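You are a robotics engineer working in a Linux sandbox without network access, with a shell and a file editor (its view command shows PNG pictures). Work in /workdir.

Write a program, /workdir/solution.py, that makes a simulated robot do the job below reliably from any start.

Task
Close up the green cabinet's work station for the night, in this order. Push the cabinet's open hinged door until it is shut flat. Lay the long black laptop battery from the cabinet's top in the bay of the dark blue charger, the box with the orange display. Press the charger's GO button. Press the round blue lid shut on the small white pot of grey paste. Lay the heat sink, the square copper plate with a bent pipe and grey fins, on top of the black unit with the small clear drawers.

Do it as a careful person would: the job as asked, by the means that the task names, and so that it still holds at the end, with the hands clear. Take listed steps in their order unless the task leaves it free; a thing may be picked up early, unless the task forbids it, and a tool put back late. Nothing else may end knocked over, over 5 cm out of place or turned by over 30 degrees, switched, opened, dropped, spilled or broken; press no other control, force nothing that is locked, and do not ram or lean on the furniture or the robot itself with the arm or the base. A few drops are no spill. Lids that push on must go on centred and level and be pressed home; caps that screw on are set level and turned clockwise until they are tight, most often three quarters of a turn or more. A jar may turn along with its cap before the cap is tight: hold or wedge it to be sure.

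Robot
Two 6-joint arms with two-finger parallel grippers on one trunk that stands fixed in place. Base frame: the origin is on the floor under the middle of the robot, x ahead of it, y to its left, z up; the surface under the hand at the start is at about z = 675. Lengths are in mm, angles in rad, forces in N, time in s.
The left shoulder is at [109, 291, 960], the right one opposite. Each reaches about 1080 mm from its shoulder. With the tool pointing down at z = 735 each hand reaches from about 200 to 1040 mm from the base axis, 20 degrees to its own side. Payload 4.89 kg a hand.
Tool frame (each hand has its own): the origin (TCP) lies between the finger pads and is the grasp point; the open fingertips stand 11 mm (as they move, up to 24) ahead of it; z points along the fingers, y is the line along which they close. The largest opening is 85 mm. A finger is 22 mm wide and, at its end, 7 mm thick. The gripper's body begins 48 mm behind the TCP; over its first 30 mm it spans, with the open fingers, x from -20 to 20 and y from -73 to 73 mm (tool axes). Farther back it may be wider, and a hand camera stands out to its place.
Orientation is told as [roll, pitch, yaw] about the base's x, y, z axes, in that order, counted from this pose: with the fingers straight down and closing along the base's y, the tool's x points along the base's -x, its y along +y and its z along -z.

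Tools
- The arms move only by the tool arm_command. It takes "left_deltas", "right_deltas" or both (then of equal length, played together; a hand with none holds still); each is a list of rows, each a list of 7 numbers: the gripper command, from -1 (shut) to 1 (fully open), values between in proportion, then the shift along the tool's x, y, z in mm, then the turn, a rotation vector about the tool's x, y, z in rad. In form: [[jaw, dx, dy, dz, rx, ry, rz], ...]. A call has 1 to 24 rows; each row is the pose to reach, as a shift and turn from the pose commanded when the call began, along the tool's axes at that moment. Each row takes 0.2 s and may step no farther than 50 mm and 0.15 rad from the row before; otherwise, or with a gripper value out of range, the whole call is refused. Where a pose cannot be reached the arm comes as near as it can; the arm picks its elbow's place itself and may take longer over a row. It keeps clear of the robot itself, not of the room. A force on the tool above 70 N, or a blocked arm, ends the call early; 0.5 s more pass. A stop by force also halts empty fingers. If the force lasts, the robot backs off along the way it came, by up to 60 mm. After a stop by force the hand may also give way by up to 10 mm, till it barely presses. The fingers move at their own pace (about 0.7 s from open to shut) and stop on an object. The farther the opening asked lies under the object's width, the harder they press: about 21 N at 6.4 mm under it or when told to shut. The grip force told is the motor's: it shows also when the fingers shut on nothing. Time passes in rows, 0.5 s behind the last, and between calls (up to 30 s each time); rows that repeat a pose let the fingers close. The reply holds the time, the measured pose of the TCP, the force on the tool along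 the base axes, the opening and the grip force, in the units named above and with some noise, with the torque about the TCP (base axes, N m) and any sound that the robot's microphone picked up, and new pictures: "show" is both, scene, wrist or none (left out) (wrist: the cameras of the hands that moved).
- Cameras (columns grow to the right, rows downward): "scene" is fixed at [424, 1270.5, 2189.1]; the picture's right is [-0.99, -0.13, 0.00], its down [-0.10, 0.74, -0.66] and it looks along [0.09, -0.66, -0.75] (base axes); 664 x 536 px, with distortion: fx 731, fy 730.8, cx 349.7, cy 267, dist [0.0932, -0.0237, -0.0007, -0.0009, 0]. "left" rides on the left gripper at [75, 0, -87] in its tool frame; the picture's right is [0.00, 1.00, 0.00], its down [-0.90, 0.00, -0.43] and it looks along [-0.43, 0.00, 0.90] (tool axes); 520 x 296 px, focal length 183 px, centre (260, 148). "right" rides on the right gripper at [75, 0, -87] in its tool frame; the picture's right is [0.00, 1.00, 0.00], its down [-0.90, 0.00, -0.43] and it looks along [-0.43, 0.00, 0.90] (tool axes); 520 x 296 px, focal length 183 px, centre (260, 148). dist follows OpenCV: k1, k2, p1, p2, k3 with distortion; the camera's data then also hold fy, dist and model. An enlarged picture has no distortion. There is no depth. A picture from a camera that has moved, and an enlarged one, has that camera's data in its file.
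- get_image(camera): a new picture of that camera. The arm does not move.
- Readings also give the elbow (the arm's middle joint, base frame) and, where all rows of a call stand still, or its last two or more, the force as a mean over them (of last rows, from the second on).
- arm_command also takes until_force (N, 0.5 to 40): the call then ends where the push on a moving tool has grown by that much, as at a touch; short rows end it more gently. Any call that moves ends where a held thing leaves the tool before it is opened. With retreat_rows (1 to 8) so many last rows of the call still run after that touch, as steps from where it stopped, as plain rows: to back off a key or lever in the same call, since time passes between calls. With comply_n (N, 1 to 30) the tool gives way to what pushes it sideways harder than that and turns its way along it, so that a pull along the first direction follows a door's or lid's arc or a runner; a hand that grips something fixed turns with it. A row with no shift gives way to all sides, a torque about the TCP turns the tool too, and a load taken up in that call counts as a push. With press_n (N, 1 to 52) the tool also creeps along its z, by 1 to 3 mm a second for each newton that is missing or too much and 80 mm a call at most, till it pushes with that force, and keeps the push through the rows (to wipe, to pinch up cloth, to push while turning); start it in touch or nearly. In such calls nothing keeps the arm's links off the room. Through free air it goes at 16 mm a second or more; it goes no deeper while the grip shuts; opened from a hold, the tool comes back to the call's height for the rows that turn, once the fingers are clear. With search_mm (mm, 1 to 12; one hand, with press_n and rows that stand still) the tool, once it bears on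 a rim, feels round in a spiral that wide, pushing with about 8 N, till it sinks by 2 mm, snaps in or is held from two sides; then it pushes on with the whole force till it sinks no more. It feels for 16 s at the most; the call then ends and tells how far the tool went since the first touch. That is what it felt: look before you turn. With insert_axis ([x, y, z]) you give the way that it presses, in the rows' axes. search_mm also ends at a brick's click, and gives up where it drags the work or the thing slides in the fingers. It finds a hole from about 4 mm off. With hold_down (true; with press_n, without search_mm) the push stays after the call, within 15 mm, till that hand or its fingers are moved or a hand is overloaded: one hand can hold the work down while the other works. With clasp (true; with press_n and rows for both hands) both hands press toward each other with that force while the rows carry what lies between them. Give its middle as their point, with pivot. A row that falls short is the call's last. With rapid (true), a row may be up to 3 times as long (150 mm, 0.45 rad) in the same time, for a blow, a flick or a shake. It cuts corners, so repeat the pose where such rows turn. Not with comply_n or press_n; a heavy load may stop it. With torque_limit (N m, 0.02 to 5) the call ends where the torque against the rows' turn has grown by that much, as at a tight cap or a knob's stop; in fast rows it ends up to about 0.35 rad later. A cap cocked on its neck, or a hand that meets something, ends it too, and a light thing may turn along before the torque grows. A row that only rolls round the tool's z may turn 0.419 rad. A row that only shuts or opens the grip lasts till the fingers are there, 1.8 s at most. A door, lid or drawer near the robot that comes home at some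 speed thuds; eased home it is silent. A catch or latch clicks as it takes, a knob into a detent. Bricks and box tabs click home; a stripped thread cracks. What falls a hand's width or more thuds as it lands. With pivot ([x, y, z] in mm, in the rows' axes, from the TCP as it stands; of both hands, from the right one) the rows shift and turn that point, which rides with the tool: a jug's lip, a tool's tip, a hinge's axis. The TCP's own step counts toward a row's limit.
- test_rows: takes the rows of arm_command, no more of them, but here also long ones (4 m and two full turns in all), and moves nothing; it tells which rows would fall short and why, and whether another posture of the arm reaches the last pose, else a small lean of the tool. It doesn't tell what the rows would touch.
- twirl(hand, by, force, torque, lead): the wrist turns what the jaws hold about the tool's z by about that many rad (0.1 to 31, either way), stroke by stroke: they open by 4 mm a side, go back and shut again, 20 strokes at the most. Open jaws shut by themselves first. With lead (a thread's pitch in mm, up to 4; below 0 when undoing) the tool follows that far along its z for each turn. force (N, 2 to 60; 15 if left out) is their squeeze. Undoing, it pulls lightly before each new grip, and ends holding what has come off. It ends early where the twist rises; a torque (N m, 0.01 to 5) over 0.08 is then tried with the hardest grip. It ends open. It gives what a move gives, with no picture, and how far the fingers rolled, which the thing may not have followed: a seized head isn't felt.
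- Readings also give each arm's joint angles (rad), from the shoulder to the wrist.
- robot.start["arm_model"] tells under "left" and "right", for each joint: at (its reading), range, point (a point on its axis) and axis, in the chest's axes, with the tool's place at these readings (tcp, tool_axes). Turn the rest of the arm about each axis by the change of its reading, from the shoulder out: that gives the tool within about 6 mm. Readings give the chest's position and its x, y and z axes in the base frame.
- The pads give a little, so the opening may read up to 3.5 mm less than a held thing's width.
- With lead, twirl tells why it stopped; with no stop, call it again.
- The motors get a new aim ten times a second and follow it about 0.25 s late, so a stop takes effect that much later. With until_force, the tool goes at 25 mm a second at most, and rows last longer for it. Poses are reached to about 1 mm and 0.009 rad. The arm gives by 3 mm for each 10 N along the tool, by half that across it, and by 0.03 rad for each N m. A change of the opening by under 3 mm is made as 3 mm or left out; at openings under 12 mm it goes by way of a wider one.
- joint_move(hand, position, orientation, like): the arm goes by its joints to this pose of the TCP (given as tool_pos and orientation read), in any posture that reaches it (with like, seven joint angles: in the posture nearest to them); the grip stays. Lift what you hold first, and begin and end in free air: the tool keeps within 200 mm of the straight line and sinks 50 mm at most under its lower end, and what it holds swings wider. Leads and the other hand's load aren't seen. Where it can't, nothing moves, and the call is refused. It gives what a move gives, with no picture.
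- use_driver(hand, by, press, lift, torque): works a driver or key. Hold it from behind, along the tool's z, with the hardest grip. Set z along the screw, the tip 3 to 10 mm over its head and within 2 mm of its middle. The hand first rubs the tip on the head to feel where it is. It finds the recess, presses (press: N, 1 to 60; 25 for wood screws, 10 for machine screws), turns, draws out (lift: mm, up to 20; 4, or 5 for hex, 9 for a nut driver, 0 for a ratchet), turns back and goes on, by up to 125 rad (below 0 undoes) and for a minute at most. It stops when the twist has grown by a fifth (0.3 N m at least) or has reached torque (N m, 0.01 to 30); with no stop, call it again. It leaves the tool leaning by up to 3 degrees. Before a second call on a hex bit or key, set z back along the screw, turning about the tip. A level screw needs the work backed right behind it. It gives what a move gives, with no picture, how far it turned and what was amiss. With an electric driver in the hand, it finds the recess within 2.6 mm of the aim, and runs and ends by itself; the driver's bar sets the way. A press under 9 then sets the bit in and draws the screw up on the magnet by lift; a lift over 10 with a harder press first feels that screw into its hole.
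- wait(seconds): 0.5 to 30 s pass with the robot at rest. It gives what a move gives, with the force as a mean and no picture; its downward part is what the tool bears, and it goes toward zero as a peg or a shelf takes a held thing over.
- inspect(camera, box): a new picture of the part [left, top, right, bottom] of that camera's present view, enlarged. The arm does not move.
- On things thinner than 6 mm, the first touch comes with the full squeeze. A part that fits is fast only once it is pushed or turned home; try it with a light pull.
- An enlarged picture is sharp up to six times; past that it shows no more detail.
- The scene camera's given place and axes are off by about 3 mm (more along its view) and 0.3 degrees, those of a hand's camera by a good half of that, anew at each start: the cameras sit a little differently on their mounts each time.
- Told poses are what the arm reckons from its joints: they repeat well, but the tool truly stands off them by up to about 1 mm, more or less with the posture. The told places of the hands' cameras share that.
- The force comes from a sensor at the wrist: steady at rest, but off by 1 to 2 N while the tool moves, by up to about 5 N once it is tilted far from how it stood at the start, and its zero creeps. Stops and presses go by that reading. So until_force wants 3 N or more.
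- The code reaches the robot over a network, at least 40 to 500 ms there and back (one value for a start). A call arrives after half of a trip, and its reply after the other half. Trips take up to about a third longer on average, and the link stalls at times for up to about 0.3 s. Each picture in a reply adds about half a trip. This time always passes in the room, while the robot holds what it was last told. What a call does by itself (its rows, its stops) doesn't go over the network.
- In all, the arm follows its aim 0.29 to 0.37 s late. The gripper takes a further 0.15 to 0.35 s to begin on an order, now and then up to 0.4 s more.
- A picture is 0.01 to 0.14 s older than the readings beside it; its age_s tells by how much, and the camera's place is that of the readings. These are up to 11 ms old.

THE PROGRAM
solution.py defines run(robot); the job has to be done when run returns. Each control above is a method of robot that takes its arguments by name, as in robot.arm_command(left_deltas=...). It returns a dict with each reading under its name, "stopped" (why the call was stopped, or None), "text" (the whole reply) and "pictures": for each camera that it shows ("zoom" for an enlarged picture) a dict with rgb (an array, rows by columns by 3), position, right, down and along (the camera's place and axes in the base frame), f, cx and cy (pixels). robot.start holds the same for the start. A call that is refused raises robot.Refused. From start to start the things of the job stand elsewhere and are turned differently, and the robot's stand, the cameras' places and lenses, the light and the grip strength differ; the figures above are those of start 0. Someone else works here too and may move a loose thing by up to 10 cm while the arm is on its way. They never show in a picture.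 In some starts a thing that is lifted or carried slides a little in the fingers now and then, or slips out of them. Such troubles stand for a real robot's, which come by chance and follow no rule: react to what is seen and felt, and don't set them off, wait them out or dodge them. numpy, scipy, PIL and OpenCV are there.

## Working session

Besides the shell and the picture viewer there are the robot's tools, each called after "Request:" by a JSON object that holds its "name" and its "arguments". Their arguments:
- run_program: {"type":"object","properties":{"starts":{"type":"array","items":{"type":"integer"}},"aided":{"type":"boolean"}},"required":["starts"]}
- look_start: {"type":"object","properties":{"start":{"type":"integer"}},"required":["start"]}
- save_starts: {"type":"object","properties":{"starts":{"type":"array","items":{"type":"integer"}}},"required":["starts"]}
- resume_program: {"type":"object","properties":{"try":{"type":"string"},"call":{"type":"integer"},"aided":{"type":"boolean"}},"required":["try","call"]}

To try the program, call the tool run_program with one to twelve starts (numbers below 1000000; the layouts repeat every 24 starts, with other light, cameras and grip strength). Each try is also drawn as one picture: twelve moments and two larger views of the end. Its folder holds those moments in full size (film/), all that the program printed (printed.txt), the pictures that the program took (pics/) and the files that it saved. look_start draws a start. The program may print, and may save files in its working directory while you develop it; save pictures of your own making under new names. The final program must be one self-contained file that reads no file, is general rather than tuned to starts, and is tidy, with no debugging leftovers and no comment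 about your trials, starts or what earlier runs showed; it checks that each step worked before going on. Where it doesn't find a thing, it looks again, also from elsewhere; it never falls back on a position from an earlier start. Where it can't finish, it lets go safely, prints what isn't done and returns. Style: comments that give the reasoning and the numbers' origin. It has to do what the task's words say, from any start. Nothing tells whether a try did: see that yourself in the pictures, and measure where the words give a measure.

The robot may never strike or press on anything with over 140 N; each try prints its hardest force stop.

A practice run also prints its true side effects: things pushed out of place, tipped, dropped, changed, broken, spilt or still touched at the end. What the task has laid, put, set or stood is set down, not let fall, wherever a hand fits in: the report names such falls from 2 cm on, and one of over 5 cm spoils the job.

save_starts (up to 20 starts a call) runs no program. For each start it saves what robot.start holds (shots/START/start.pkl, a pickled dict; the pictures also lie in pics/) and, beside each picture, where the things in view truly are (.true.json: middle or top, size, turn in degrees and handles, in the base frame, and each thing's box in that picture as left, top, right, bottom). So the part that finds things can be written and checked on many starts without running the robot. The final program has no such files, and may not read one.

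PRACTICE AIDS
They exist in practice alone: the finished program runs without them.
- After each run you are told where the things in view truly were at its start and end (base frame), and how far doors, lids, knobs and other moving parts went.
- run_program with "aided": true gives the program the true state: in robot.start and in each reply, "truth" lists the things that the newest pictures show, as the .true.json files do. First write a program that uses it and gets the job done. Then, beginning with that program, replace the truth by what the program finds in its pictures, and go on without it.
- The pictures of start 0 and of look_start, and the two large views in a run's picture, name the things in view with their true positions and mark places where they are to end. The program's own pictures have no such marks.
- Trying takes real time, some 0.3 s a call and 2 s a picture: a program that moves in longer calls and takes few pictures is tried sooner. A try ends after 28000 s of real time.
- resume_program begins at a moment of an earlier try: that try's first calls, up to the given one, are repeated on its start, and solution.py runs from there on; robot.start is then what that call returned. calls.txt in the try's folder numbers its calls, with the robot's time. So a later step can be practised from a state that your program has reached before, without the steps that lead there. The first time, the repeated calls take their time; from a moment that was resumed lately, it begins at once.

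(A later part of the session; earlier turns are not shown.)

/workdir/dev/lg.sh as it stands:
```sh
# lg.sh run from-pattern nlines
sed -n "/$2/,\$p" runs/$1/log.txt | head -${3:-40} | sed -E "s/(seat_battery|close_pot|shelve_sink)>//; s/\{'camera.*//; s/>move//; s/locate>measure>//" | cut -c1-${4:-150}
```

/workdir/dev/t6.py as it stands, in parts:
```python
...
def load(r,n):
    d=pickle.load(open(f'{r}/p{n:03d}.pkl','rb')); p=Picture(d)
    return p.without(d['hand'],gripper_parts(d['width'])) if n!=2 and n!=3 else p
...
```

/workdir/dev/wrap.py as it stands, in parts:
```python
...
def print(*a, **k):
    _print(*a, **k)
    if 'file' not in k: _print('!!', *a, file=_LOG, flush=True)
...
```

```bash
cd /workdir && sed -n 830,1240p dev/main.py; cat dev/wrap.py | head -120
```

```text
        if thing is BATTERY:
            found = by_label(found, picture)
        # One picture tells the place of the upper face well, its height and slope poorly.
        self.at[thing] = pose(*to_base(found, (0, 0, thing.height))[:2], self.room.footing(thing, found), yaw=found[5])
        self.picture = picture
        return True

    def locate(self, thing):
        views = list(self.room.viewpoints(self.left, thing))
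        for view in views[self.failures % 3::4][:2]:
            self.travel(view, OPEN)
            if self.measure(thing):
                return
        raise Trouble(f"the {thing.name} isn't where it was")

    # -------- taking and putting

    def clutter(self, thing, grasp):
        """The share of the fingertips' way in that isn't bare top: the cord or the spreader may lie there."""
        p = compose(self.at[thing], grasp.pose)
        ys = np.arange(grasp.width / 2 + 2, grasp.opening / 2 + 10)
        way = to_base(p, [[(x, y, -tip(grasp.width)) for y in (*ys, *-ys)] for x in range(-14, 15, 2)])
        if way[..., 2].min() > TOP + 7:
            return 0.0
        way[..., 2] = TOP + 3
        return np.nan_to_num(1 - self.picture.without(self.at[thing], thing.parts).share("green", way)).mean()

    def best_grasp(self, thing, grasps, chosen):
        """The cheapest grasp that has room. The one chosen before is kept unless another is clearly better."""
        def cost(grasp):
            turn = abs(compose(self.at[thing], grasp.pose)[5])
            return grasp.cost + turn / 2 + 60 * self.clutter(thing, grasp) - 3 * (grasp is chosen)

        return next((grasp for grasp in sorted(grasps, key=cost) if self.room.can_grasp(
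            self.left, thing, self.at[thing], grasp, MARGIN - 2.5 * (grasp is chosen))), None)

    def drag(self, thing, hold, way):
        """Slide a thing along the way with the fingertips on its top."""
        hand = self.left
        poses = [compose(p, hold.pose) for p in way]
        above = poses[0] + pose(z=7)
        self.travel(backed(above, 70), hold.opening)
        hand.move(backed(above, 30))
        if not hand.feel(above, 4) and not hand.feel(poses[0] - pose(z=7), 4):
            raise Trouble(f"the {thing.name} wasn't under the fingertips")
        sunk = pose(z=hand.pose[2] - poses[0][2])
        # At 13 N the fingertips hold better on the thing than the thing does on the bare top.
        hand.press(13, [p + sunk for p in poses[1:]])
        above = poses[-1] + sunk + pose(z=10)
        hand.move(above, backed(above, 60))
        self.at[thing] = way[-1]

    def pull(self, hold, way):
        """Draw the load along the way by its end, raised just enough to ride over the cord, and let go."""
        hand = self.left
        poses = [compose(p, hold.pose) for p in way]
        hand.move(*(p + pose(z=9) for p in poses))
        hand.feel(poses[-1], 4)
        self.release()

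    def close_on(self, thing, grasp):
        hand = self.left
        goal = compose(self.at[thing], grasp.pose)
        hand.opening = grasp.opening
        hand.move(backed(goal, 80), backed(goal, 30))
        if hand.feel(goal, 5) and hand.pose[2] > goal[2] + 4:
            raise Trouble(f"the fingers met something beside the {thing.name}")
        hand.grip(0)
        # The pads give by up to 3.5 mm.
        if not grasp.width - 4 < hand.width < grasp.width + 3.5:
            hand.grip(grasp.opening)
            raise Trouble(f"the fingers didn't close on the {thing.name}")
        self.origin = hand.pose
        held = compose(inverse(hand.pose), self.at.pop(thing))
        held[1] -= to_base(held, grasp.pose[:3])[1]         # the fingers centre what they take
        hand.load, hand.spread = (thing, held), hand.width

    def lift(self):
        """Raise the load, after drawing it out from under the drawers' handles if it reaches there."""
        hand, unit = self.left, self.at[UNIT]
        thing, held = hand.load
        x, y, _ = to_local(unit, to_base(compose(hand.pose, held), thing.points)).T
        under = x[np.abs(y) < HANDLES[:, 1].max() + 8].max(initial=-math.inf) - HANDLES[:, 0].min() + 10
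        if under > 0:
            self.origin = self.origin - pose(*axes(unit)[:, 0] * under)
            hand.move(hand.aim + pose(z=5), self.origin + pose(z=5), step=8)
        # The heaviest load weighs 3 N.
        if hand.move(self.origin + pose(z=28), step=7, until_force=7):
            raise Trouble(f"the {thing.name} catches on something")
        if thing is not SINK:
            self.measure_load(hand.look())

    def measure_load(self, picture):
        """Find how the load lies in the fingers now; it can slide along them and swing between them."""
        hand = self.left
        thing, held = hand.load
        guesses = [compose(hand.pose, compose(pose(pitch=rad(swing)), held)) for swing in (0, 8, -8)]
        found = fit(thing, [picture], guesses, 8, slack=(4, 0.02, 0.06))
        if found is None or axes(found)[2, 2] < math.cos(rad(15)):
            raise Trouble(f"the {thing.name} lies askew in the fingers")
        hand.load = thing, compose(inverse(hand.pose), found)
        return found

    def take(self, thing, grasps, goals, onto, ends=(), holds=()):
        """Pick the thing up in a way that also lets it be put at one of the goals.

        Where the gripper has no room for that, the thing is first pulled by one of its ends or dragged.
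        """
        hand, room = self.left, self.room
        grasps = [g for g in grasps if room.placing(hand, thing, inverse(g.pose), g.width, goals, onto)]
        chosen = None
        for _ in range(12):
            grasp, way = self.best_grasp(thing, grasps, chosen), None
            if grasp is None:
                by_cost = sorted(ends, key=lambda end: end.cost - 3 * (end is chosen))
                grasp, way = room.pull_plan(hand, thing, grasps, by_cost) or (None, None)
            if grasp is None:
                plan = room.drag_plan(hand, thing, [*grasps, *ends], holds)
                if plan is None:
                    raise Trouble(f"the {thing.name} can't be reached where it lies")
                self.drag(thing, *plan)
                self.locate(thing)
                continue
            chosen = grasp
            hover = backed(compose(self.at[thing], grasp.pose), 80)
            off = np.abs(compose(inverse(hover), hand.pose))
            if off[:3].max() > 12 or off[3:].max() > 0.15:
                # The last look is from just above it: someone may have moved it meanwhile.
                self.travel(hover, grasp.opening)
                if not self.measure(thing):
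                    raise Trouble(f"the {thing.name} isn't where it was")
                continue
            self.close_on(thing, grasp)
            if way is None:
                return self.lift()
            self.pull(grasp, way)
            self.locate(thing)
        raise Trouble(f"no grasp on the {thing.name}")

    def carry(self, goals, onto):
        """Bring the load to the place from which its goal is looked at, as low as the way allows."""
        hand = self.left
        thing, held = hand.load
        width, load, hand.load = hand.width, hand.load, None
        plan = self.room.placing(hand, thing, held, width, goals, onto)
        hand.load = load
        if plan is None:
            raise Trouble(f"no room to put the {thing.name} down")
        goal, standoff = plan
        self.travel(standoff)
        return goal

    def align(self, goal, onto):
        """Measure load and support in one picture, and give the goal anew.

        That way the camera's own error drops out, and a slide in the fingers is made up for.
        """
        hand = self.left
        thing, held = hand.load
        near = np.vstack([to_base(compose(hand.pose, held), thing.points), to_base(self.at[onto], onto.points)])
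        picture = hand.look(near[to_local(hand.pose, near)[:, 0] < 25])
        picture = picture.without(self.measure_load(picture), thing.parts)
        support = fit(onto, [picture], [self.at[onto]], 8, slack=(2, 0.003, 0.003))
        if support is None:
            raise Trouble(f"the {onto.name} isn't where it was")
        self.at[onto] = support
        return compose(support, goal.pose)

    def release(self):
        hand = self.left
        thing, held = hand.load
        p, hand.load = compose(hand.pose, held), None
        self.at[thing] = pose(*p[:2], self.room.footing(thing, p), yaw=p[5])
        hand.grip(min(hand.width + 12, OPEN))
        hand.move(hand.pose + pose(z=45))

    def touch(self, point, force, depth):
        """Feel straight down for a surface with the shut fingertips. Gives its height, or NaN."""
        hand = self.left
        spots = (pinch(point, self.at[CABINET][5] + rad(heading), rad(lean), 0) for lean in (0, 15, 30)
                 for heading in sorted(range(-90, 91, 30), key=lambda h: abs(rad(h) - hand.pose[5])))
        spot = next((p for p in spots if self.room.is_free(hand, [p + pose(z=18), p + pose(z=45)], 0)), None)
        if spot is None:
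            raise Trouble("no room for the fingertips")
        self.travel(spot + pose(z=45), 0)
        hand.move(spot + pose(z=18))
        touched = hand.feel(spot - pose(z=depth), force)
        return point[2] + hand.pose[2] - spot[2] if touched else math.nan

    def set_back(self, to_origin):
        hand = self.left
        if to_origin and np.linalg.norm((hand.pose - self.origin)[:2]) > 10:
            # It may hang lower than is known, so it goes back higher than it came.
            hand.move(hand.pose + pose(z=30))
            self.travel(self.origin + pose(z=70))
        # At 8 N a load that has swung in the fingers is pushed level again.
        hand.feel(hand.pose + pose(z=self.origin[2] - hand.pose[2] - 12), 8)
        self.release()

    def recover(self):
        """Set a load down where it came from, or failing that where the hand is, and get the fingers clear."""
        hand = self.left
        for attempt in range(6):
            try:
                if hand.load:
                    self.set_back(attempt < 2)
                for p in (backed(hand.pose, 50), hand.pose + pose(z=50)):
                    if self.room.is_free(hand, [p], hand.width):
                        hand.move(p)
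                        break
                return
            except Trouble as trouble:
                print(trouble)

    # -------- the steps

    def shut_door(self):
        cabinet, hand = self.at[CABINET], self.right
        angle = door_angle(self.door_view(), cabinet)
        # The left arm would have to fold too tightly here. The fingertips push 25 mm under the door's
        # top and 50 mm short of its handle, and lean so that nothing else meets the cabinet's edge.
        push = pinch((-11, -285, -27), 0, rad(15), 0)
        way = [compose(door_pose(cabinet, a), push) for a in np.linspace(angle + rad(6), -rad(3), 12)]
        if any(hand.links(p) is None for p in way):
            raise Trouble("the door is out of reach")
        self.travel(self.left.pose + pose(170, 120, 20))
        rest = pose(400, -330, 1100)    # before its own shoulder, out of the left arm's way
        hand.opening = 0
        hand.move(way[0] + pose(y=-150, z=300), way[0] + pose(z=130), way[0])
        try:
            # The catch takes at a few newtons; 12 N is home without leaning on the cabinet.
            home = hand.move(*way[1:], step=10, until_force=12)
        finally:
            back = hand.pose - pose(*axes(cabinet)[:, 0] * 60)
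            hand.move(back, back + pose(z=200), rest)
        if not home or door_angle(self.door_view(), cabinet) > 0:
            raise Trouble("the door still stands open")

    def slide_home(self, shift):
        """Move the battery along the bay, just off the rim, till its low end meets the wall, and let go.

        The fingers then nudge it to both sides, so that an edge which is left on the rim drops in.
        """
        hand = self.left
        hand.move(hand.pose + pose(z=1))
        hand.feel(hand.aim + pose(*shift), 3)
        hand.load = None
        hand.grip(BATTERY_WIDTH + 8)
        middle = hand.aim + pose(z=0.5)
        for side in (7, -7, 0):
            hand.move(compose(middle, pose(y=side)), step=3)
        hand.move(middle + pose(z=45))
        self.at[BATTERY] = compose(self.at[CHARGER], BAY) + pose(z=BAY_DEPTH)

    def lower_battery(self):
        """The bay is only 4 mm longer and wider than the battery. So the end in view goes in first, 10 mm short."""
        hand = self.left
        # From 35 mm toward the camera's side, the ends of both battery and charger are in view.
        goals = [Goal(BAY, (-35, 0, BAY_DEPTH + 14))]
        self.take(BATTERY, BATTERY_GRASPS, goals, CHARGER, BATTERY_ENDS, BATTERY_HOLDS)
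        bay = self.align(self.carry(goals, CHARGER), CHARGER)
        near = -math.copysign(1, math.cos(hand.load[1][5]))
        for aside in (0, 3, -3, 6, -6):
            dipped = hand.bringing(compose(bay, pose(-10 * near, aside, 6, pitch=rad(5) * near)))
            above = dipped + pose(z=BAY_DEPTH + 10)
            hand.move(above)
            hand.feel(dipped, 4)
            end = to_base(compose(hand.pose, hand.load[1]), (BATTERY.corners[:, 0].max() * near, 0, 0))
            if end[2] < bay[2] + BAY_DEPTH - 3.5:
                return self.slide_home(axes(bay)[:, 0] * near * 18)
            hand.move(above)
        raise Trouble("the battery doesn't go into the bay")

    def settle_battery(self, bay, heights):
        """Bring a battery that lies part way in onto the bay's middle line, and slide it toward its lower end."""
        hand = self.left
        grasp = pinch(to_base(bay, (0, 0, BAY_DEPTH + 1.5)), bay[5], 0, BATTERY_WIDTH)
        self.travel(grasp + pose(z=50), OPEN)
        hand.move(grasp + pose(z=20))
        hand.feel(grasp, 4)
        hand.grip(0)
        off = to_local(bay, self.at[BATTERY][:3])[0]
        # With an end on the rim, the touches differ by 9 mm; with none on the floor, the picture has to tell.
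        low_end = np.sign(heights[1] - heights[0]) if np.ptp(heights) > 4 else -np.sign(off)
        self.slide_home(axes(bay)[:, 0] * low_end * (abs(off) + 5 * (np.ptp(heights) > 4)))

    def seat_battery(self):
        hand = self.left
        self.survey([CHARGER, BATTERY], [POT, LID, SINK])
        for _ in range(4):
            self.locate(CHARGER)
            if self.at[BATTERY][2] == TOP or not self.measure(BATTERY, self.picture):
                self.locate(BATTERY)
            bay = compose(self.at[CHARGER], BAY)
            off = compose(inverse(bay), self.at[BATTERY])
            if abs(off[0]) > 20 or abs(off[1]) > 12 or abs(math.sin(off[5])) > 0.08:
                self.lower_battery()
                continue
            # With an end or a side on the rim, it stands at least 6 mm too high at one of these spots.
            heights = []
            for x in (80, -80):
                top = np.array([*to_base(bay, (x, 0, 0))[:2], TOP + BAY[2] + BATTERY.height])
                heights.append(self.touch(top, 5, 5) - top[2])
                hand.move(hand.pose + pose(z=35))
            if np.abs(heights).max() < 3.2:
                self.at[BATTERY] = bay
                return
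            if np.isnan(heights).any():
                raise Trouble("the battery isn't in the bay")
            self.settle_battery(bay, heights)
        raise Trouble("the battery doesn't lie flat in the bay")

    def press_go(self):
        hand = self.left
        if self.failures:
            self.survey([CHARGER])
            self.locate(CHARGER)
        # The button's 2 mm of travel take about 10 N.
        self.touch(to_base(self.at[CHARGER], BUTTON), 11 + self.failures, 12)
        clicked = hand.heard("click")
        hand.move(hand.pose + pose(z=40))
        if not clicked:
            raise Trouble("the GO button didn't click")

    def set_lid(self):
        hand = self.left
        # Seen from 48 mm beyond the pot, the lid doesn't hide it.
        goals = [Goal(pose(z=LID_SHUT - LID.height, yaw=rad(turn)), (48, 0, height)) for height in (17, 32)
                 for turn in sorted(range(-180, 180, 30), key=abs)]
        self.take(LID, LID_GRASPS, goals, POT)
        seated = self.align(self.carry(goals, POT), POT)
        seated = hand.bringing(seated)
        hand.move(seated + pose(z=17), seated + pose(z=11))
        hand.feel(seated, 4)
        # It snaps on at about 10 N, and would slide in the fingers from 18 N on.
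        hand.press(14)
        self.release()

    def press_lid(self):
        """Press on the lid's middle. Tells whether it is home: loose on the rim it stands 7 mm higher."""
        hand = self.left
        height = self.touch((*self.at[LID][:2], TOP + LID_SHUT), 4, 5)
        if math.isnan(height):
            raise Trouble("the lid isn't on the pot")
        touched = hand.pose[2]
        hand.press(25)
        height += hand.pose[2] - touched
        hand.move(hand.pose + pose(z=40))
        return height < TOP + LID_SHUT + 2

    def close_pot(self):
        self.survey([LID], [SINK])
        self.locate(LID)
        # A lid that lies on the pot hides it, so the pot is only looked for while it is open.
        if self.at[LID][2] != TOP + POT.height:
            self.survey([POT])
            self.locate(POT)
        elif self.press_lid():
            return
        self.set_lid()
        if not self.press_lid():
            raise Trouble("the lid doesn't sit down on the pot")

    def shelve_sink(self):
        hand, unit = self.left, self.at[UNIT]
        self.survey([SINK])
        self.locate(SINK)
        # Turns at which it leaves the most room on the narrow top, at the end that the arm reaches best.
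        goals = []
        for turn, end in itertools.product(range(0, 360, 15), (25, 60)):
            corners = to_base(pose(yaw=rad(turn)), SINK.corners)
            low, high = corners.min(0), corners.max(0)
            there = pose(-(low[0] + high[0]) / 2, UNIT.corners[:, 1].max() - end - high[1], UNIT.height, yaw=rad(turn))
            goals.append((high[0] - low[0] - end / 3, Goal(there, (0, 0, 25))))
        goals = [goal for _, goal in sorted(goals, key=lambda g: g[0])]
        self.take(SINK, SINK_GRASPS, goals, UNIT, holds=SINK_HOLDS)
        goal = self.carry(goals, UNIT)
        if not hand.feel(hand.pose - pose(z=35), 4):
            raise Trouble("the unit's top wasn't under the heat sink")
        self.release()
        picture = hand.look()
        plate = to_base(compose(unit, goal.pose), [[(x, y, 5) for x in range(-40, 41, 4)] for y in range(-40, 41, 4)])
        if np.nanmean(picture.share("copper", plate)) < 0.1:
            raise Trouble("the heat sink doesn't lie on the unit")

    def withdraw(self):
        self.overview(-195, 180, 0)


def run(robot):
    station = Station(robot)
    steps = [("find the cabinet", station.find_furniture), ("shut the door", station.shut_door),
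             ("lay the battery in the charger", station.seat_battery), ("press GO", station.press_go),
             ("press the lid on the pot", station.close_pot), ("lay the heat sink on the unit", station.shelve_sink),
             ("withdraw", station.withdraw)]
    for k, (name, step) in enumerate(steps):
        for station.failures in range(8):
            try:
                step()
                break
            except Trouble as trouble:
                print(f"{name}: {trouble}")
                station.recover()
        else:
            print("Not done:", ", ".join(name for name, _ in steps[k:]))
            return
    print("All done.")


# ======== dev wrapper (not part of the final program)
import pickle as _pk, sys as _sys, time as _time, traceback as _tb, os as _os
_run = run
_LOG = open('log.txt', 'w')
def _f(p): return 'None' if p is None else '[' + ' '.join('%.1f' % v for v in np.r_[p[:3], np.degrees(p[3:])]) + ']'
def _log(*a): print(*a, file=_LOG, flush=True)
class _Proxy:
    def __init__(s, r): s._r = r; s.start = r.start; s.Refused = r.Refused; s.n = 0; s.truth = {}
    def __getattr__(s, k):
        fn = getattr(s._r, k)
        def call(**kw):
            r = fn(**kw); s.n += 1
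            fr = _sys._getframe(1); names = []
            while fr and fr.f_code.co_name not in ('run', '_run'):
                names.append(fr.f_code.co_name); fr = fr.f_back
            who = '>'.join(n for n in names[::-1] if n not in ('send', 'w', '<listcomp>'))
            h = 'right' if 'right_deltas' in kw else 'left'
            if k == 'arm_command':
                extra = [l for l in r['text'].split('\n') if not l.startswith(('stopped', 'left_', 'right_', 'chest', 'time', 'left joints', 'right joints', 'stops so'))]
                _log(s.n, '%.1f' % r['time'], who, len(kw[h + '_deltas']), _f(np.r_[r[h + '_tool_pos'], r[h + '_orientation']]), 'F', r[h + '_contact_force'], 'w', r[h + '_width'], r[h + '_gripper_force'], ('TOUCH' if 'as was asked' in r['stopped'] else r['stopped']) if r['stopped'] else '', *extra)
            else:
                _log(s.n, who, k, kw)
                for t in r.get('truth') or []: s.truth[t['name']] = t
                if r.get('pictures'):
                    d = dict(list(r['pictures'].values())[0]); d['truth'] = r.get('truth')
                    hand = getattr(_Proxy, 'station').left; d['hand'] = hand.pose; d['width'] = hand.width; d['load'] = hand.load and (hand.load[0].name, hand.load[1])
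                    d['at'] = {t.name: p for t, p in _Proxy.station.at.items()}
                    _pk.dump(d, open('p%03d.pkl' % s.n, 'wb'))
            return r
        return call
_NAMES = {'charger': 'battery charger', 'battery': 'high-capacity spare battery', 'pot': 'thermal paste pot', 'lid': 'paste pot lid', 'heat sink': 'copper heat sink'}
def _wrapv(fn):
    def w(thing, *a, **k):
        p = fn(thing, *a, **k)
        t = _Proxy.me.truth.get(_NAMES.get(thing.name)); e = ''
        if t and p is not None:
            mid = thing.middle if thing is not SINK else (28.5, 35, 5.5)
            e = 'err %s yaw %s tilt %s' % (np.round(to_base(p, mid) - t['centre'], 1), t.get('yaw'), t.get('tilt'))
        _log('     ', fn.__name__, thing.name, _f(p), e)
        return p
    return w
search, fit = _wrapv(search), _wrapv(fit)
_init = Station.__init__
def _i(self, robot): _Proxy.station = self; _init(self, robot)
Station.__init__ = _i
_print = print
def print(*a, **k):
    _print(*a, **k)
    if 'file' not in k: _print('!!', *a, file=_LOG, flush=True)
def run(robot):
    _Proxy.me = _Proxy(robot); t = _time.process_time()
    _pk.dump(robot.start, open('start.pkl', 'wb'))
    _run(_Proxy.me)
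    _log('cpu', _time.process_time() - t)
```

```bash
cd /workdir && grep -n "!!" runs/016_start32/log.txt; sed -n '/^3[0-9] /,/^47 /p' runs/016_start32/log.txt | head -40 | cut -c1-160; sh dev/lg.sh 016_start32 "^84 " 30
```

```text
89:!! lay the battery in the charger: the battery doesn't go into the bay
145:!! lay the battery in the charger: the battery doesn't go into the bay
200:!! lay the battery in the charger: the battery doesn't go into the bay
255:!! lay the battery in the charger: the battery doesn't go into the bay
311:!! lay the battery in the charger: the battery doesn't go into the bay
346:!! lay the battery in the charger: the battery slipped out of the fingers
396:!! lay the battery in the charger: the battery doesn't go into the bay
432:!! lay the battery in the charger: the battery slipped out of the fingers
434:!! Not done: lay the battery in the charger, press GO, press the lid on the pot, lay the heat sink on the unit, withdraw
30 48.6 seat_battery>lower_battery>take>pull>release>grip 3 [794.3 136.3 709.9 -0.2 -20.1 -85.5] F [0.5, -0.3, -1.3] w 62.3 0.1 
31 49.9 seat_battery>lower_battery>take>pull>release>move 2 [794.7 135.9 755.7 -0.7 -19.6 -85.7] F [0.0, -0.3, -1.2] w 62.3 0.0 
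32 55.7 seat_battery>lower_battery>take>locate>travel>move 24 [825.4 83.2 1028.8 0.7 3.9 23.4] F [0.1, 0.4, -0.3] w 62.3 0.1 
33 56.6 seat_battery>lower_battery>take>locate>travel>move 1 [824.6 83.8 1029.3 0.2 4.7 30.1] F [-0.4, -0.1, 0.1] w 62.3 0.0 
34 58.6 seat_battery>lower_battery>take>locate>travel>grip 3 [824.8 84.0 1028.9 0.1 4.9 30.1] F [0.5, -0.1, 0.1] w 85.3 0.1 
35 seat_battery>lower_battery>take>locate>measure>look inspect {'camera': 'left', 'box': [170, 44, 346, 144]}
      search battery [800.1 66.8 675.0 0.0 0.0 96.0] err [-0.9 -1.2 -3.5] yaw -85.0 tilt 2
      search battery [800.1 66.8 675.0 0.0 0.0 96.0] err [-0.9 -1.2 -3.5] yaw -85.0 tilt 2
      fit battery [799.3 66.7 676.6 2.3 -0.1 94.7] err [-1.3 -1.3 -1.9] yaw -85.0 tilt 2
36 64.4 seat_battery>lower_battery>take>travel>move 23 [798.2 96.3 781.0 0.1 -10.0 -85.2] F [0.2, -0.3, -0.5] w 66.2 0.1 
37 seat_battery>lower_battery>take>measure>look inspect {'camera': 'left', 'box': [54, 0, 465, 233]}
      search battery [800.1 68.8 675.0 0.0 0.0 96.0] err [-0.9  0.8 -3.5] yaw -85.0 tilt 2
      search battery [800.1 68.8 675.0 0.0 0.0 96.0] err [-0.9  0.8 -3.5] yaw -85.0 tilt 2
      fit battery [799.3 70.3 676.6 0.3 -1.0 94.7] err [-1.7  2.1 -1.9] yaw -85.0 tilt 2
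38 66.2 seat_battery>lower_battery>take>close_on>move 3 [798.5 91.5 732.1 0.1 -9.9 -85.2] F [0.3, 0.2, 0.7] w 66.2 0.0 
39 68.5 seat_battery>lower_battery>take>close_on>feel>move 8 [798.9 85.8 702.2 0.1 -9.9 -85.2] F [0.1, -0.1, -0.5] w 66.2 0.0 
40 70.4 seat_battery>lower_battery>take>close_on>grip 3 [799.2 85.9 702.4 0.2 -9.9 -85.3] F [1.0, 0.5, 0.2] w 50.0 44.7 
41 71.9 seat_battery>lower_battery>take>lift>move 4 [777.6 86.7 707.3 0.2 -9.9 -85.3] F [0.4, 0.1, -4.1] w 50.0 44.1 
42 73.5 seat_battery>lower_battery>take>lift>move 4 [777.7 86.3 730.1 0.2 -9.9 -85.3] F [0.4, -0.5, -4.3] w 50.0 44.3 
43 seat_battery>lower_battery>take>lift>look get_image {'camera': 'left'}
      fit battery [777.4 71.1 705.4 -0.0 2.5 -85.4] err [-1.6  1.7 -0.1] yaw -85.0 tilt 2
44 76.0 seat_battery>lower_battery>carry>travel>move 7 [654.8 99.7 742.5 0.1 -12.1 -89.7] F [0.3, 0.1, -3.9] w 50.0 43.8 
45 seat_battery>lower_battery>align>look inspect {'camera': 'left', 'box': [40, 7, 418, 222]}
      fit battery [654.1 83.1 724.5 -0.1 -2.1 -89.9] err [-0.9  1.5  9. ] yaw -90.0 tilt 2
      fit charger [636.2 52.0 674.9 -0.0 -0.0 -0.3] err [-1.8  2.  -0.1] yaw -90.0 tilt 0
46 77.4 seat_battery>lower_battery>move 2 [653.5 59.7 737.4 0.2 -15.0 -90.2] F [0.0, 0.5, -4.0] w 50.0 44.7 
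47 79.0 seat_battery>lower_battery>feel>move 6 [654.8 59.7 728.8 0.2 -15.4 -90.2] F [1.1, 0.1, -1.6] w 50.0 44.7 TOUCH
84 138.3 lower_battery 2 [650.5 58.3 732.2 -0.4 -6.0 -90.0] F [0.1, 0.7, -1.5] w 50.0 44.2 
85 139.5 lower_battery>feel 6 [650.1 58.1 731.3 -0.4 -5.8 -90.0] F [0.3, 0.1, -3.9] w 50.0 44.3 TOUCH
86 140.4 lower_battery 1 [652.1 57.9 732.2 -0.2 -6.3 -89.9] F [-0.4, 0.2, -2.2] w 50.0 44.7 
87 141.3 lower_battery 1 [654.9 57.8 732.2 -0.2 -6.4 -90.0] F [-1.0, 0.0, -3.5] w 50.0 44.4 
88 142.7 lower_battery>feel 6 [655.2 57.6 727.3 -0.1 -6.4 -90.0] F [0.3, 0.9, -3.0] w 50.0 44.3 TOUCH
89 143.6 lower_battery 1 [653.9 58.5 731.4 -0.7 -6.5 -89.9] F [-0.5, -0.3, -3.7] w 50.0 44.2 
90 144.5 lower_battery 1 [648.6 57.9 731.7 -0.6 -6.5 -90.0] F [1.6, 0.0, -3.6] w 50.0 44.2 
91 145.7 lower_battery>feel 6 [648.8 57.7 731.1 -0.6 -6.2 -90.1] F [0.0, -0.3, -2.7] w 50.0 43.9 TOUCH
92 146.6 lower_battery 1 [648.8 57.6 731.5 -0.2 -6.6 -89.8] F [3.0, 0.4, -2.5] w 50.0 44.3 
93 147.5 lower_battery 1 [656.4 58.5 730.9 -0.1 -6.4 -89.5] F [-1.8, -0.4, -3.9] w 50.0 43.6 
94 148.8 lower_battery>feel 6 [656.7 57.9 727.3 0.1 -6.4 -89.7] F [0.6, -0.2, -3.1] w 50.0 44.3 TOUCH
95 149.8 lower_battery 1 [657.4 57.8 731.4 -0.5 -6.6 -89.8] F [-1.8, -0.3, -3.5] w 50.0 44.5 
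96 150.7 lower_battery 1 [645.2 58.2 732.0 -0.4 -6.3 -90.1] F [1.2, -0.4, -1.5] w 50.0 44.6 
97 151.8 lower_battery>feel 6 [645.4 58.1 730.7 -0.5 -6.1 -90.0] F [0.0, -0.1, -3.0] w 50.0 44.5 TOUCH
98 152.7 lower_battery 1 [645.6 57.9 732.4 -0.4 -6.5 -90.0] F [0.1, -0.5, -4.4] w 50.0 43.8 
!! lay the battery in the charger: the battery doesn't go into the bay
99 153.8 recover>set_back 2 [646.1 58.1 763.2 -0.4 -6.5 -90.0] F [0.3, 0.4, -4.1] w 50.0 44.3 
100 155.8 recover>set_back>travel 6 [775.2 81.4 771.3 -0.3 -0.4 -84.9] F [-1.1, -0.2, -2.8] w 50.0 44.2 
101 160.5 recover>set_back>feel 21 [775.7 81.4 704.6 -0.1 -1.4 -84.9] F [-0.5, -0.3, -1.7] w 50.0 44.1 TOUCH
102 162.2 recover>set_back>release>grip 3 [774.7 81.4 704.6 -0.1 -0.7 -84.9] F [0.2, -0.1, 0.4] w 62.3 0.0 
103 163.3 recover>set_back>release 2 [773.9 80.6 749.5 -0.2 0.1 -84.9] F [0.3, 0.1, -0.6] w 62.3 0.1 
104 164.4 recover 2 [774.1 79.4 799.0 -0.3 0.6 -84.9] F [0.2, 0.0, -1.1] w 62.3 0.0 
105 167.4 survey>overview>travel 11 [643.0 223.4 1058.8 0.7 -0.1 0.0] F [0.3, 0.1, -0.5] w 62.3 0.1 
106 169.3 survey>overview>travel>grip 3 [642.9 223.1 1059.2 0.7 0.0 -0.1] F [0.4, -0.3, -0.2] w 85.3 0.1 
107 survey>overview>look get_image 
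      search charger [630.9 46.4 675.0 0.0 0.0 0.0] err [-4.1 -3.6  0. ] yaw -89.0 tilt 0
      search battery [773.4 66.4 675.0 0.0 0.0 92.0] err [-3.6  0.4 -3.5] yaw -85.0 tilt 2
      search pot [748.4 216.4 675.0 0.0 0.0 0.0] err [-2.6 -2.6  0. ] yaw -177.0 tilt 0
      search lid [698.4 316.4 675.0 0.0 0.0 0.0] err [-1.6 -3.6  0. ] yaw -90.0 tilt 0
      search heat sink [913.4 236.4 675.0 0.0 0.0 340.0] err [-1.9 -2.4  0.5] yaw -15.0 tilt 0
```

```bash
cd /workdir && ls runs/016_start32 | head -30; python dev/show.py /tmp/a.png 2 1.5 runs/016_start32/p045.pkl runs/016_start32/p083.pkl 2>&1 | tail -3
```

```text
calls.txt
film
film.png
log.txt
p001.pkl
p002.pkl
p003.pkl
p005.pkl
p007.pkl
p008.pkl
p010.pkl
p016.pkl
p018.pkl
p020.pkl
p022.pkl
p024.pkl
p035.pkl
p037.pkl
p043.pkl
p045.pkl
p069.pkl
p071.pkl
p073.pkl
p076.pkl
p081.pkl
p083.pkl
p107.pkl
p109.pkl
p111.pkl
p113.pkl
```

```bash
cd /workdir && python dev/show.py /tmp/a.png 2 1.4 runs/016_start32/p043.pkl runs/016_start32/p045.pkl runs/016_start32/p081.pkl runs/016_start32/p083.pkl 2>&1 | tail -3; grep -h -A1 "align>look" runs/01[456]*/log.txt | grep "fit battery" | sed 's/.*err//' | head -60
```

```text
 [ 0.6  0.7 -1.4] yaw -90.0 tilt 2
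 [ 2.  -0.1  1.3] yaw -90.0 tilt 0
 [-0.2  0.5 -3. ] yaw -90.0 tilt 1
 [ 1.1  3.2 -1.3] yaw -90.0 tilt 0
 [ 1.3 -3.6  2.1] yaw -90.0 tilt 0
 [ 0.5  0.6 -0.6] yaw -90.0 tilt 1
 [ 1.2  0.3 -3.2] yaw -90.0 tilt 0
 [0.5 2.4 2.5] yaw -90.0 tilt 1
 [0.5 2.5 3.7] yaw -90.0 tilt 2
 [1.9 3.4 4.1] yaw -90.0 tilt 2
 [0.7 1.2 3.2] yaw -90.0 tilt 0
 [1.6 1.  6.4] yaw -90.0 tilt 1
 [2.2 1.8 1.2] yaw -90.0 tilt 1
 [2.3 1.9 1.3] yaw -90.0 tilt 2
 [ 2.4 -3.  10.8] yaw -90.0 tilt 8
 [ 1.5 -1.2  5.7] yaw -91.0 tilt 0
 [ 2.3 -1.1  3.3] yaw -90.0 tilt 0
 [ 2.  -0.6 -2. ] yaw -90.0 tilt 1
 [ 1.4 -2.8 -1.8] yaw -90.0 tilt 1
 [ 2.7 -0.1  1. ] yaw -90.0 tilt 1
 [-2.   3.9 -1. ] yaw -90.0 tilt 5
 [-1.8  0.6 -1.7] yaw -90.0 tilt 2
 [-0.9  1.5  9. ] yaw -90.0 tilt 2
 [ 1.1 -0.  13.7] yaw -90.0 tilt 3
 [0.8 1.6 6.6] yaw -89.0 tilt 2
 [0.8 0.8 6.7] yaw -87.0 tilt 2
 [-1.3  2.2  5.7] yaw -88.0 tilt 1
 [0.6 0.7 8.4] yaw -87.0 tilt 1
 [ 1.5 -2.1  7.9] yaw -90.0 tilt 2
 [ 1.2 -0.8  2.9] yaw -90.0 tilt 0
 [-0.6 -0.9  8.3] yaw -90.0 tilt 1
 [-1.6 -0.7  5.8] yaw -90.0 tilt 1
 [-0.8  1.8  6.8] yaw -90.0 tilt 1
 [-2.9  1.7  3.2] yaw -90.0 tilt 1
 [ 0.1 -1.   3.9] yaw -90.0 tilt 2
 [-0.2 -0.5  4.3] yaw -90.0 tilt 1
 [1.6 0.8 1.8] yaw -90.0 tilt 2
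 [-0.2 -0.3  3.7] yaw -90.0 tilt 1
 [-0.4  2.8  4.4] yaw -90.0 tilt 1
```

View /tmp/a.png

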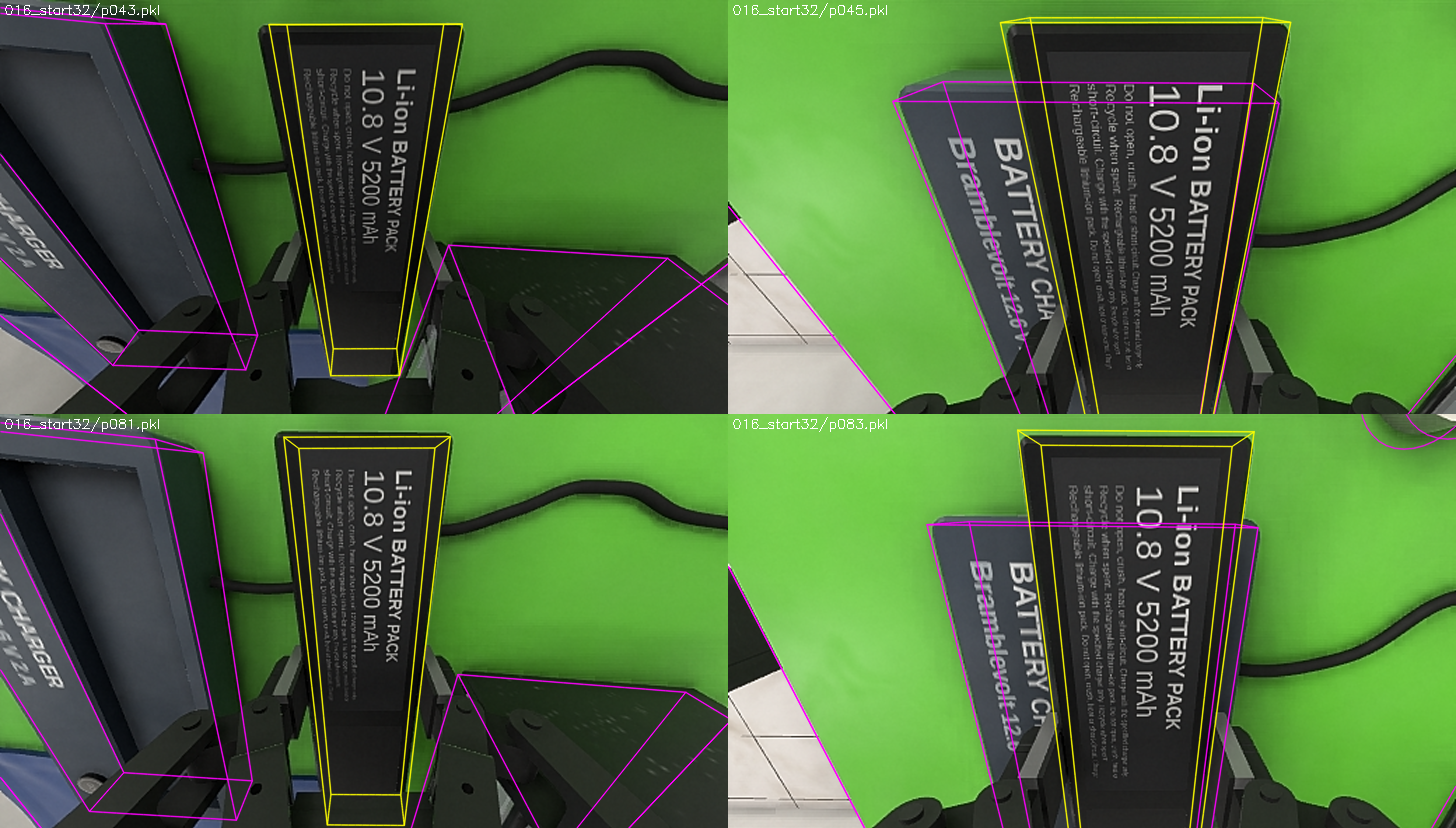

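```bash
cd /workdir && cat dev/t8.py | head -50; python - <<'E'
import pickle
d=pickle.load(open('runs/016_start32/p045.pkl','rb'))
for t in d['truth']:
    if 'batter' in t['name']: print(t)
E
grep -h "slide_home>feel" runs/01[456]*/log.txt | sed -E 's/.*(F \[[^]]*\]).* w [0-9.]+ [0-9.]+/\1/' | tr '\n' ';'
```

```text
# replay the searches and fits of survey / measure pictures against the truth
import sys,pickle,glob,os,re,importlib; sys.path.insert(0,'/workdir/dev')
import numpy as np
from multiprocessing import Pool
M=importlib.import_module(sys.argv[1])
N={'charger':'battery charger','battery':'high-capacity spare battery','pot':'thermal paste pot','lid':'paste pot lid','heat sink':'copper heat sink'}
TH={t.name:t for t in (M.CABINET,M.UNIT,M.CHARGER,M.BATTERY,M.POT,M.LID,M.SINK)}
def jobs(r):
    L=open(r+'/log.txt').read().split('\n'); out=[]; cnt={}
    for k,l in enumerate(L):
        m=re.match(r'(\d+) (\S*look) ',l)
        if not m: continue
        names=[]
        for x in L[k+1:]:
            mm=re.match(r' +search (charger|battery|pot|lid|heat sink) ',x)
            if mm and mm.group(1) not in names: names.append(mm.group(1))
            if not x.startswith(' '): break
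        kind='survey' if 'survey' in m.group(2) else 'measure'
        for n in names:
            cnt[kind,n]=cnt.get((kind,n),0)+1
            if cnt[kind,n]<=(2 if kind=='survey' else 6): out.append((f'{r}/p{int(m.group(1)):03d}.pkl',kind,n))
    return out
def one(j):
    f,kind,n=j; d=pickle.load(open(f,'rb')); th=TH[n]
    t={t['name']:t for t in d['truth'] or []}.get(N[n])
    if t is None: return None
    pic=M.Picture(d).without(d['hand'],M.gripper_parts(d['width']))
    st=object.__new__(M.Station); st.room=M.Room(); st.at=st.room.at; st.at.update({TH[k]:v for k,v in d['at'].items()})
    if kind=='survey': p=M.search(th,[pic.without(st.at[M.UNIT],M.UNIT.parts)],st.at[M.CABINET],(595,800))
    else:
        if th not in st.at: return None
        p=st.at[th] if st.measure(th,pic) else None
    if p is None: return j,None
    return j,(M.to_base(p,th.middle if n!='heat sink' else (28.5,35,5.5))-t['centre'])[:2]
if __name__=='__main__':
    J=[j for r in sorted(sum((glob.glob('/workdir/runs/'+g) for g in sys.argv[2:]),[])) for j in jobs(r)]
    R=[r for r in Pool().map(one,J) if r]
    for kind in ('survey','measure'):
        for n in N:
            rr=[(j,e) for j,e in R if j[1:]==(kind,n)]; good=[np.hypot(*e) for j,e in rr if e is not None and np.hypot(*e)<(15 if kind=='survey' else 7)]
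            print(kind,n,len(rr),'rms %.1f'%np.sqrt(np.mean(np.square(good))),'bad:',*['%s:%s'%(re.sub(r'.*runs/(\d+)_start(\d+)/p(\d+).pkl',r'\1_\2/\3',j[0]),None if e is None else '%.0f'%np.hypot(*e)) for j,e in rr if e is None or np.hypot(*e)>=(15 if kind=='survey' else 7)])
{'name': 'high-capacity spare battery', 'centre': [655.0, 82.0, 725.0], 'size': [208.0, 50.0, 19.0], 'yaw': -90.0, 'tilt': 2, 'foot_top_z': [712.0, 738.0]}
{'name': 'battery charger bay', 'top': [655.0, 50.0, 693.0], 'size': [212.0, 54.0], 'yaw': -90.0}
{'name': 'battery charger', 'centre': [638.0, 50.0, 690.0], 'size': [240.0, 108.0, 30.0], 'yaw': -90.0, 'tilt': 0, 'foot_top_z': [675.0, 706.0]}
{'name': 'battery charger cord', 'centre': [909.0, 147.0, 703.0], 'corners': [[1037.0, 149.0, 744.0], [1037.0, 149.0, 744.0], [693.0, 110.0, 687.0], [693.0, 110.0, 687.0]], 'top_z': 830.0}
F [0.3, 0.0, -2.8] TOUCH;F [0.2, -1.7, -3.0] TOUCH;F [-0.5, -0.2, -3.3] TOUCH;F [0.3, -0.1, -3.6] TOUCH;F [0.5, 0.2, -2.8] TOUCH;F [0.0, 2.7, -3.3] ;F [0.0, 0.1, -2.8] TOUCH;F [0.0, 0.5, -2.9] ;F [0.2, -1.1, 0.0] ;F [-0.4, -0.4, -1.3] ;F [0.2, 0.0, -3.4] ;F [0.1, -0.2, -3.1] ;F [-0.4, 0.6, -1.1] TOUCH;F [1.3, -0.3, -1.8] ;F [-0.5, -0.1, -0.3] TOUCH;F [1.3, -2.0, -0.7] ;F [0.0, 1.1, -0.6] TOUCH;F [0.3, 0.5, -0.7] TOUCH;F [0.1, -0.8, -0.9] TOUCH;F [1.8, 0.6, -0.4] TOUCH;F [0.5, 1.3, -0.7] TOUCH;F [-0.1, 3.0, -3.4] ;F [-1.4, -0.3, -2.0] TOUCH;F [-0.6, 3.1, -3.1] ;F [-0.2, 2.8, -2.6] ;F [-0.2, -0.1, -2.5] TOUCH;F [-1.3, -0.2, 1.4] TOUCH;F [-0.2, 0.6, -0.3] TOUCH;F [0.4, 0.7, -0.8] TOUCH;F [-1.1, 1.1, -0.4] TOUCH;F [0.6, 0.5, -0.7] TOUCH;F [0.1, 0.8, -0.5] TOUCH;F [-0.6, 1.4, -0.7] TOUCH;F [0.2, 1.2, -0.7] TOUCH;F [-1.0, 1.6, -0.1] TOUCH;F [0.2, 1.2, -0.4] TOUCH;F [0.0, 2.1, -0.7] TOUCH;F [0.1, 1.0, -0.4] TOUCH;F [0.5, 2.0, -0.9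] TOUCH;F [0.3, 1.4, -0.5] TOUCH;F [-0.1, 0.5, -0.1] TOUCH;F [-0.5, 1.7, -0.8] TOUCH;F [-0.8, 2.1, -0.3] TOUCH;F [0.7, 1.6, -0.2] TOUCH;F [-0.1, 2.8, -0.8] TOUCH;F [-0.2, 1.1, -0.2] TOUCH;F [0.0, 1.8, -1.1] TOUCH;F [0.3, 1.3, -0.4] TOUCH;F [0.0, 0.3, -0.3] TOUCH;F [0.6, 0.6, 0.0] TOUCH;F [0.8, 1.3, -0.1] TOUCH;F [0.3, 1.3, 0.0] TOUCH;F [-0.8, 1.6, -0.4] TOUCH;F [0.6, 1.6, -0.3] TOUCH;F [1.1, 1.0, -0.3] TOUCH;F [1.0, 1.8, -0.4] TOUCH;F [-0.1, 2.6, 0.1] TOUCH;F [0.3, 0.1, -2.8] TOUCH;F [-1.6, -0.3, -2.2] TOUCH;F [-0.1, -0.3, -2.7] TOUCH;F [-0.7, 0.3, -2.8] TOUCH;F [-0.7, -0.1, -3.0] TOUCH;F [0.5, 0.9, -4.2] TOUCH;F [-0.3, -0.1, -2.6] TOUCH;
```

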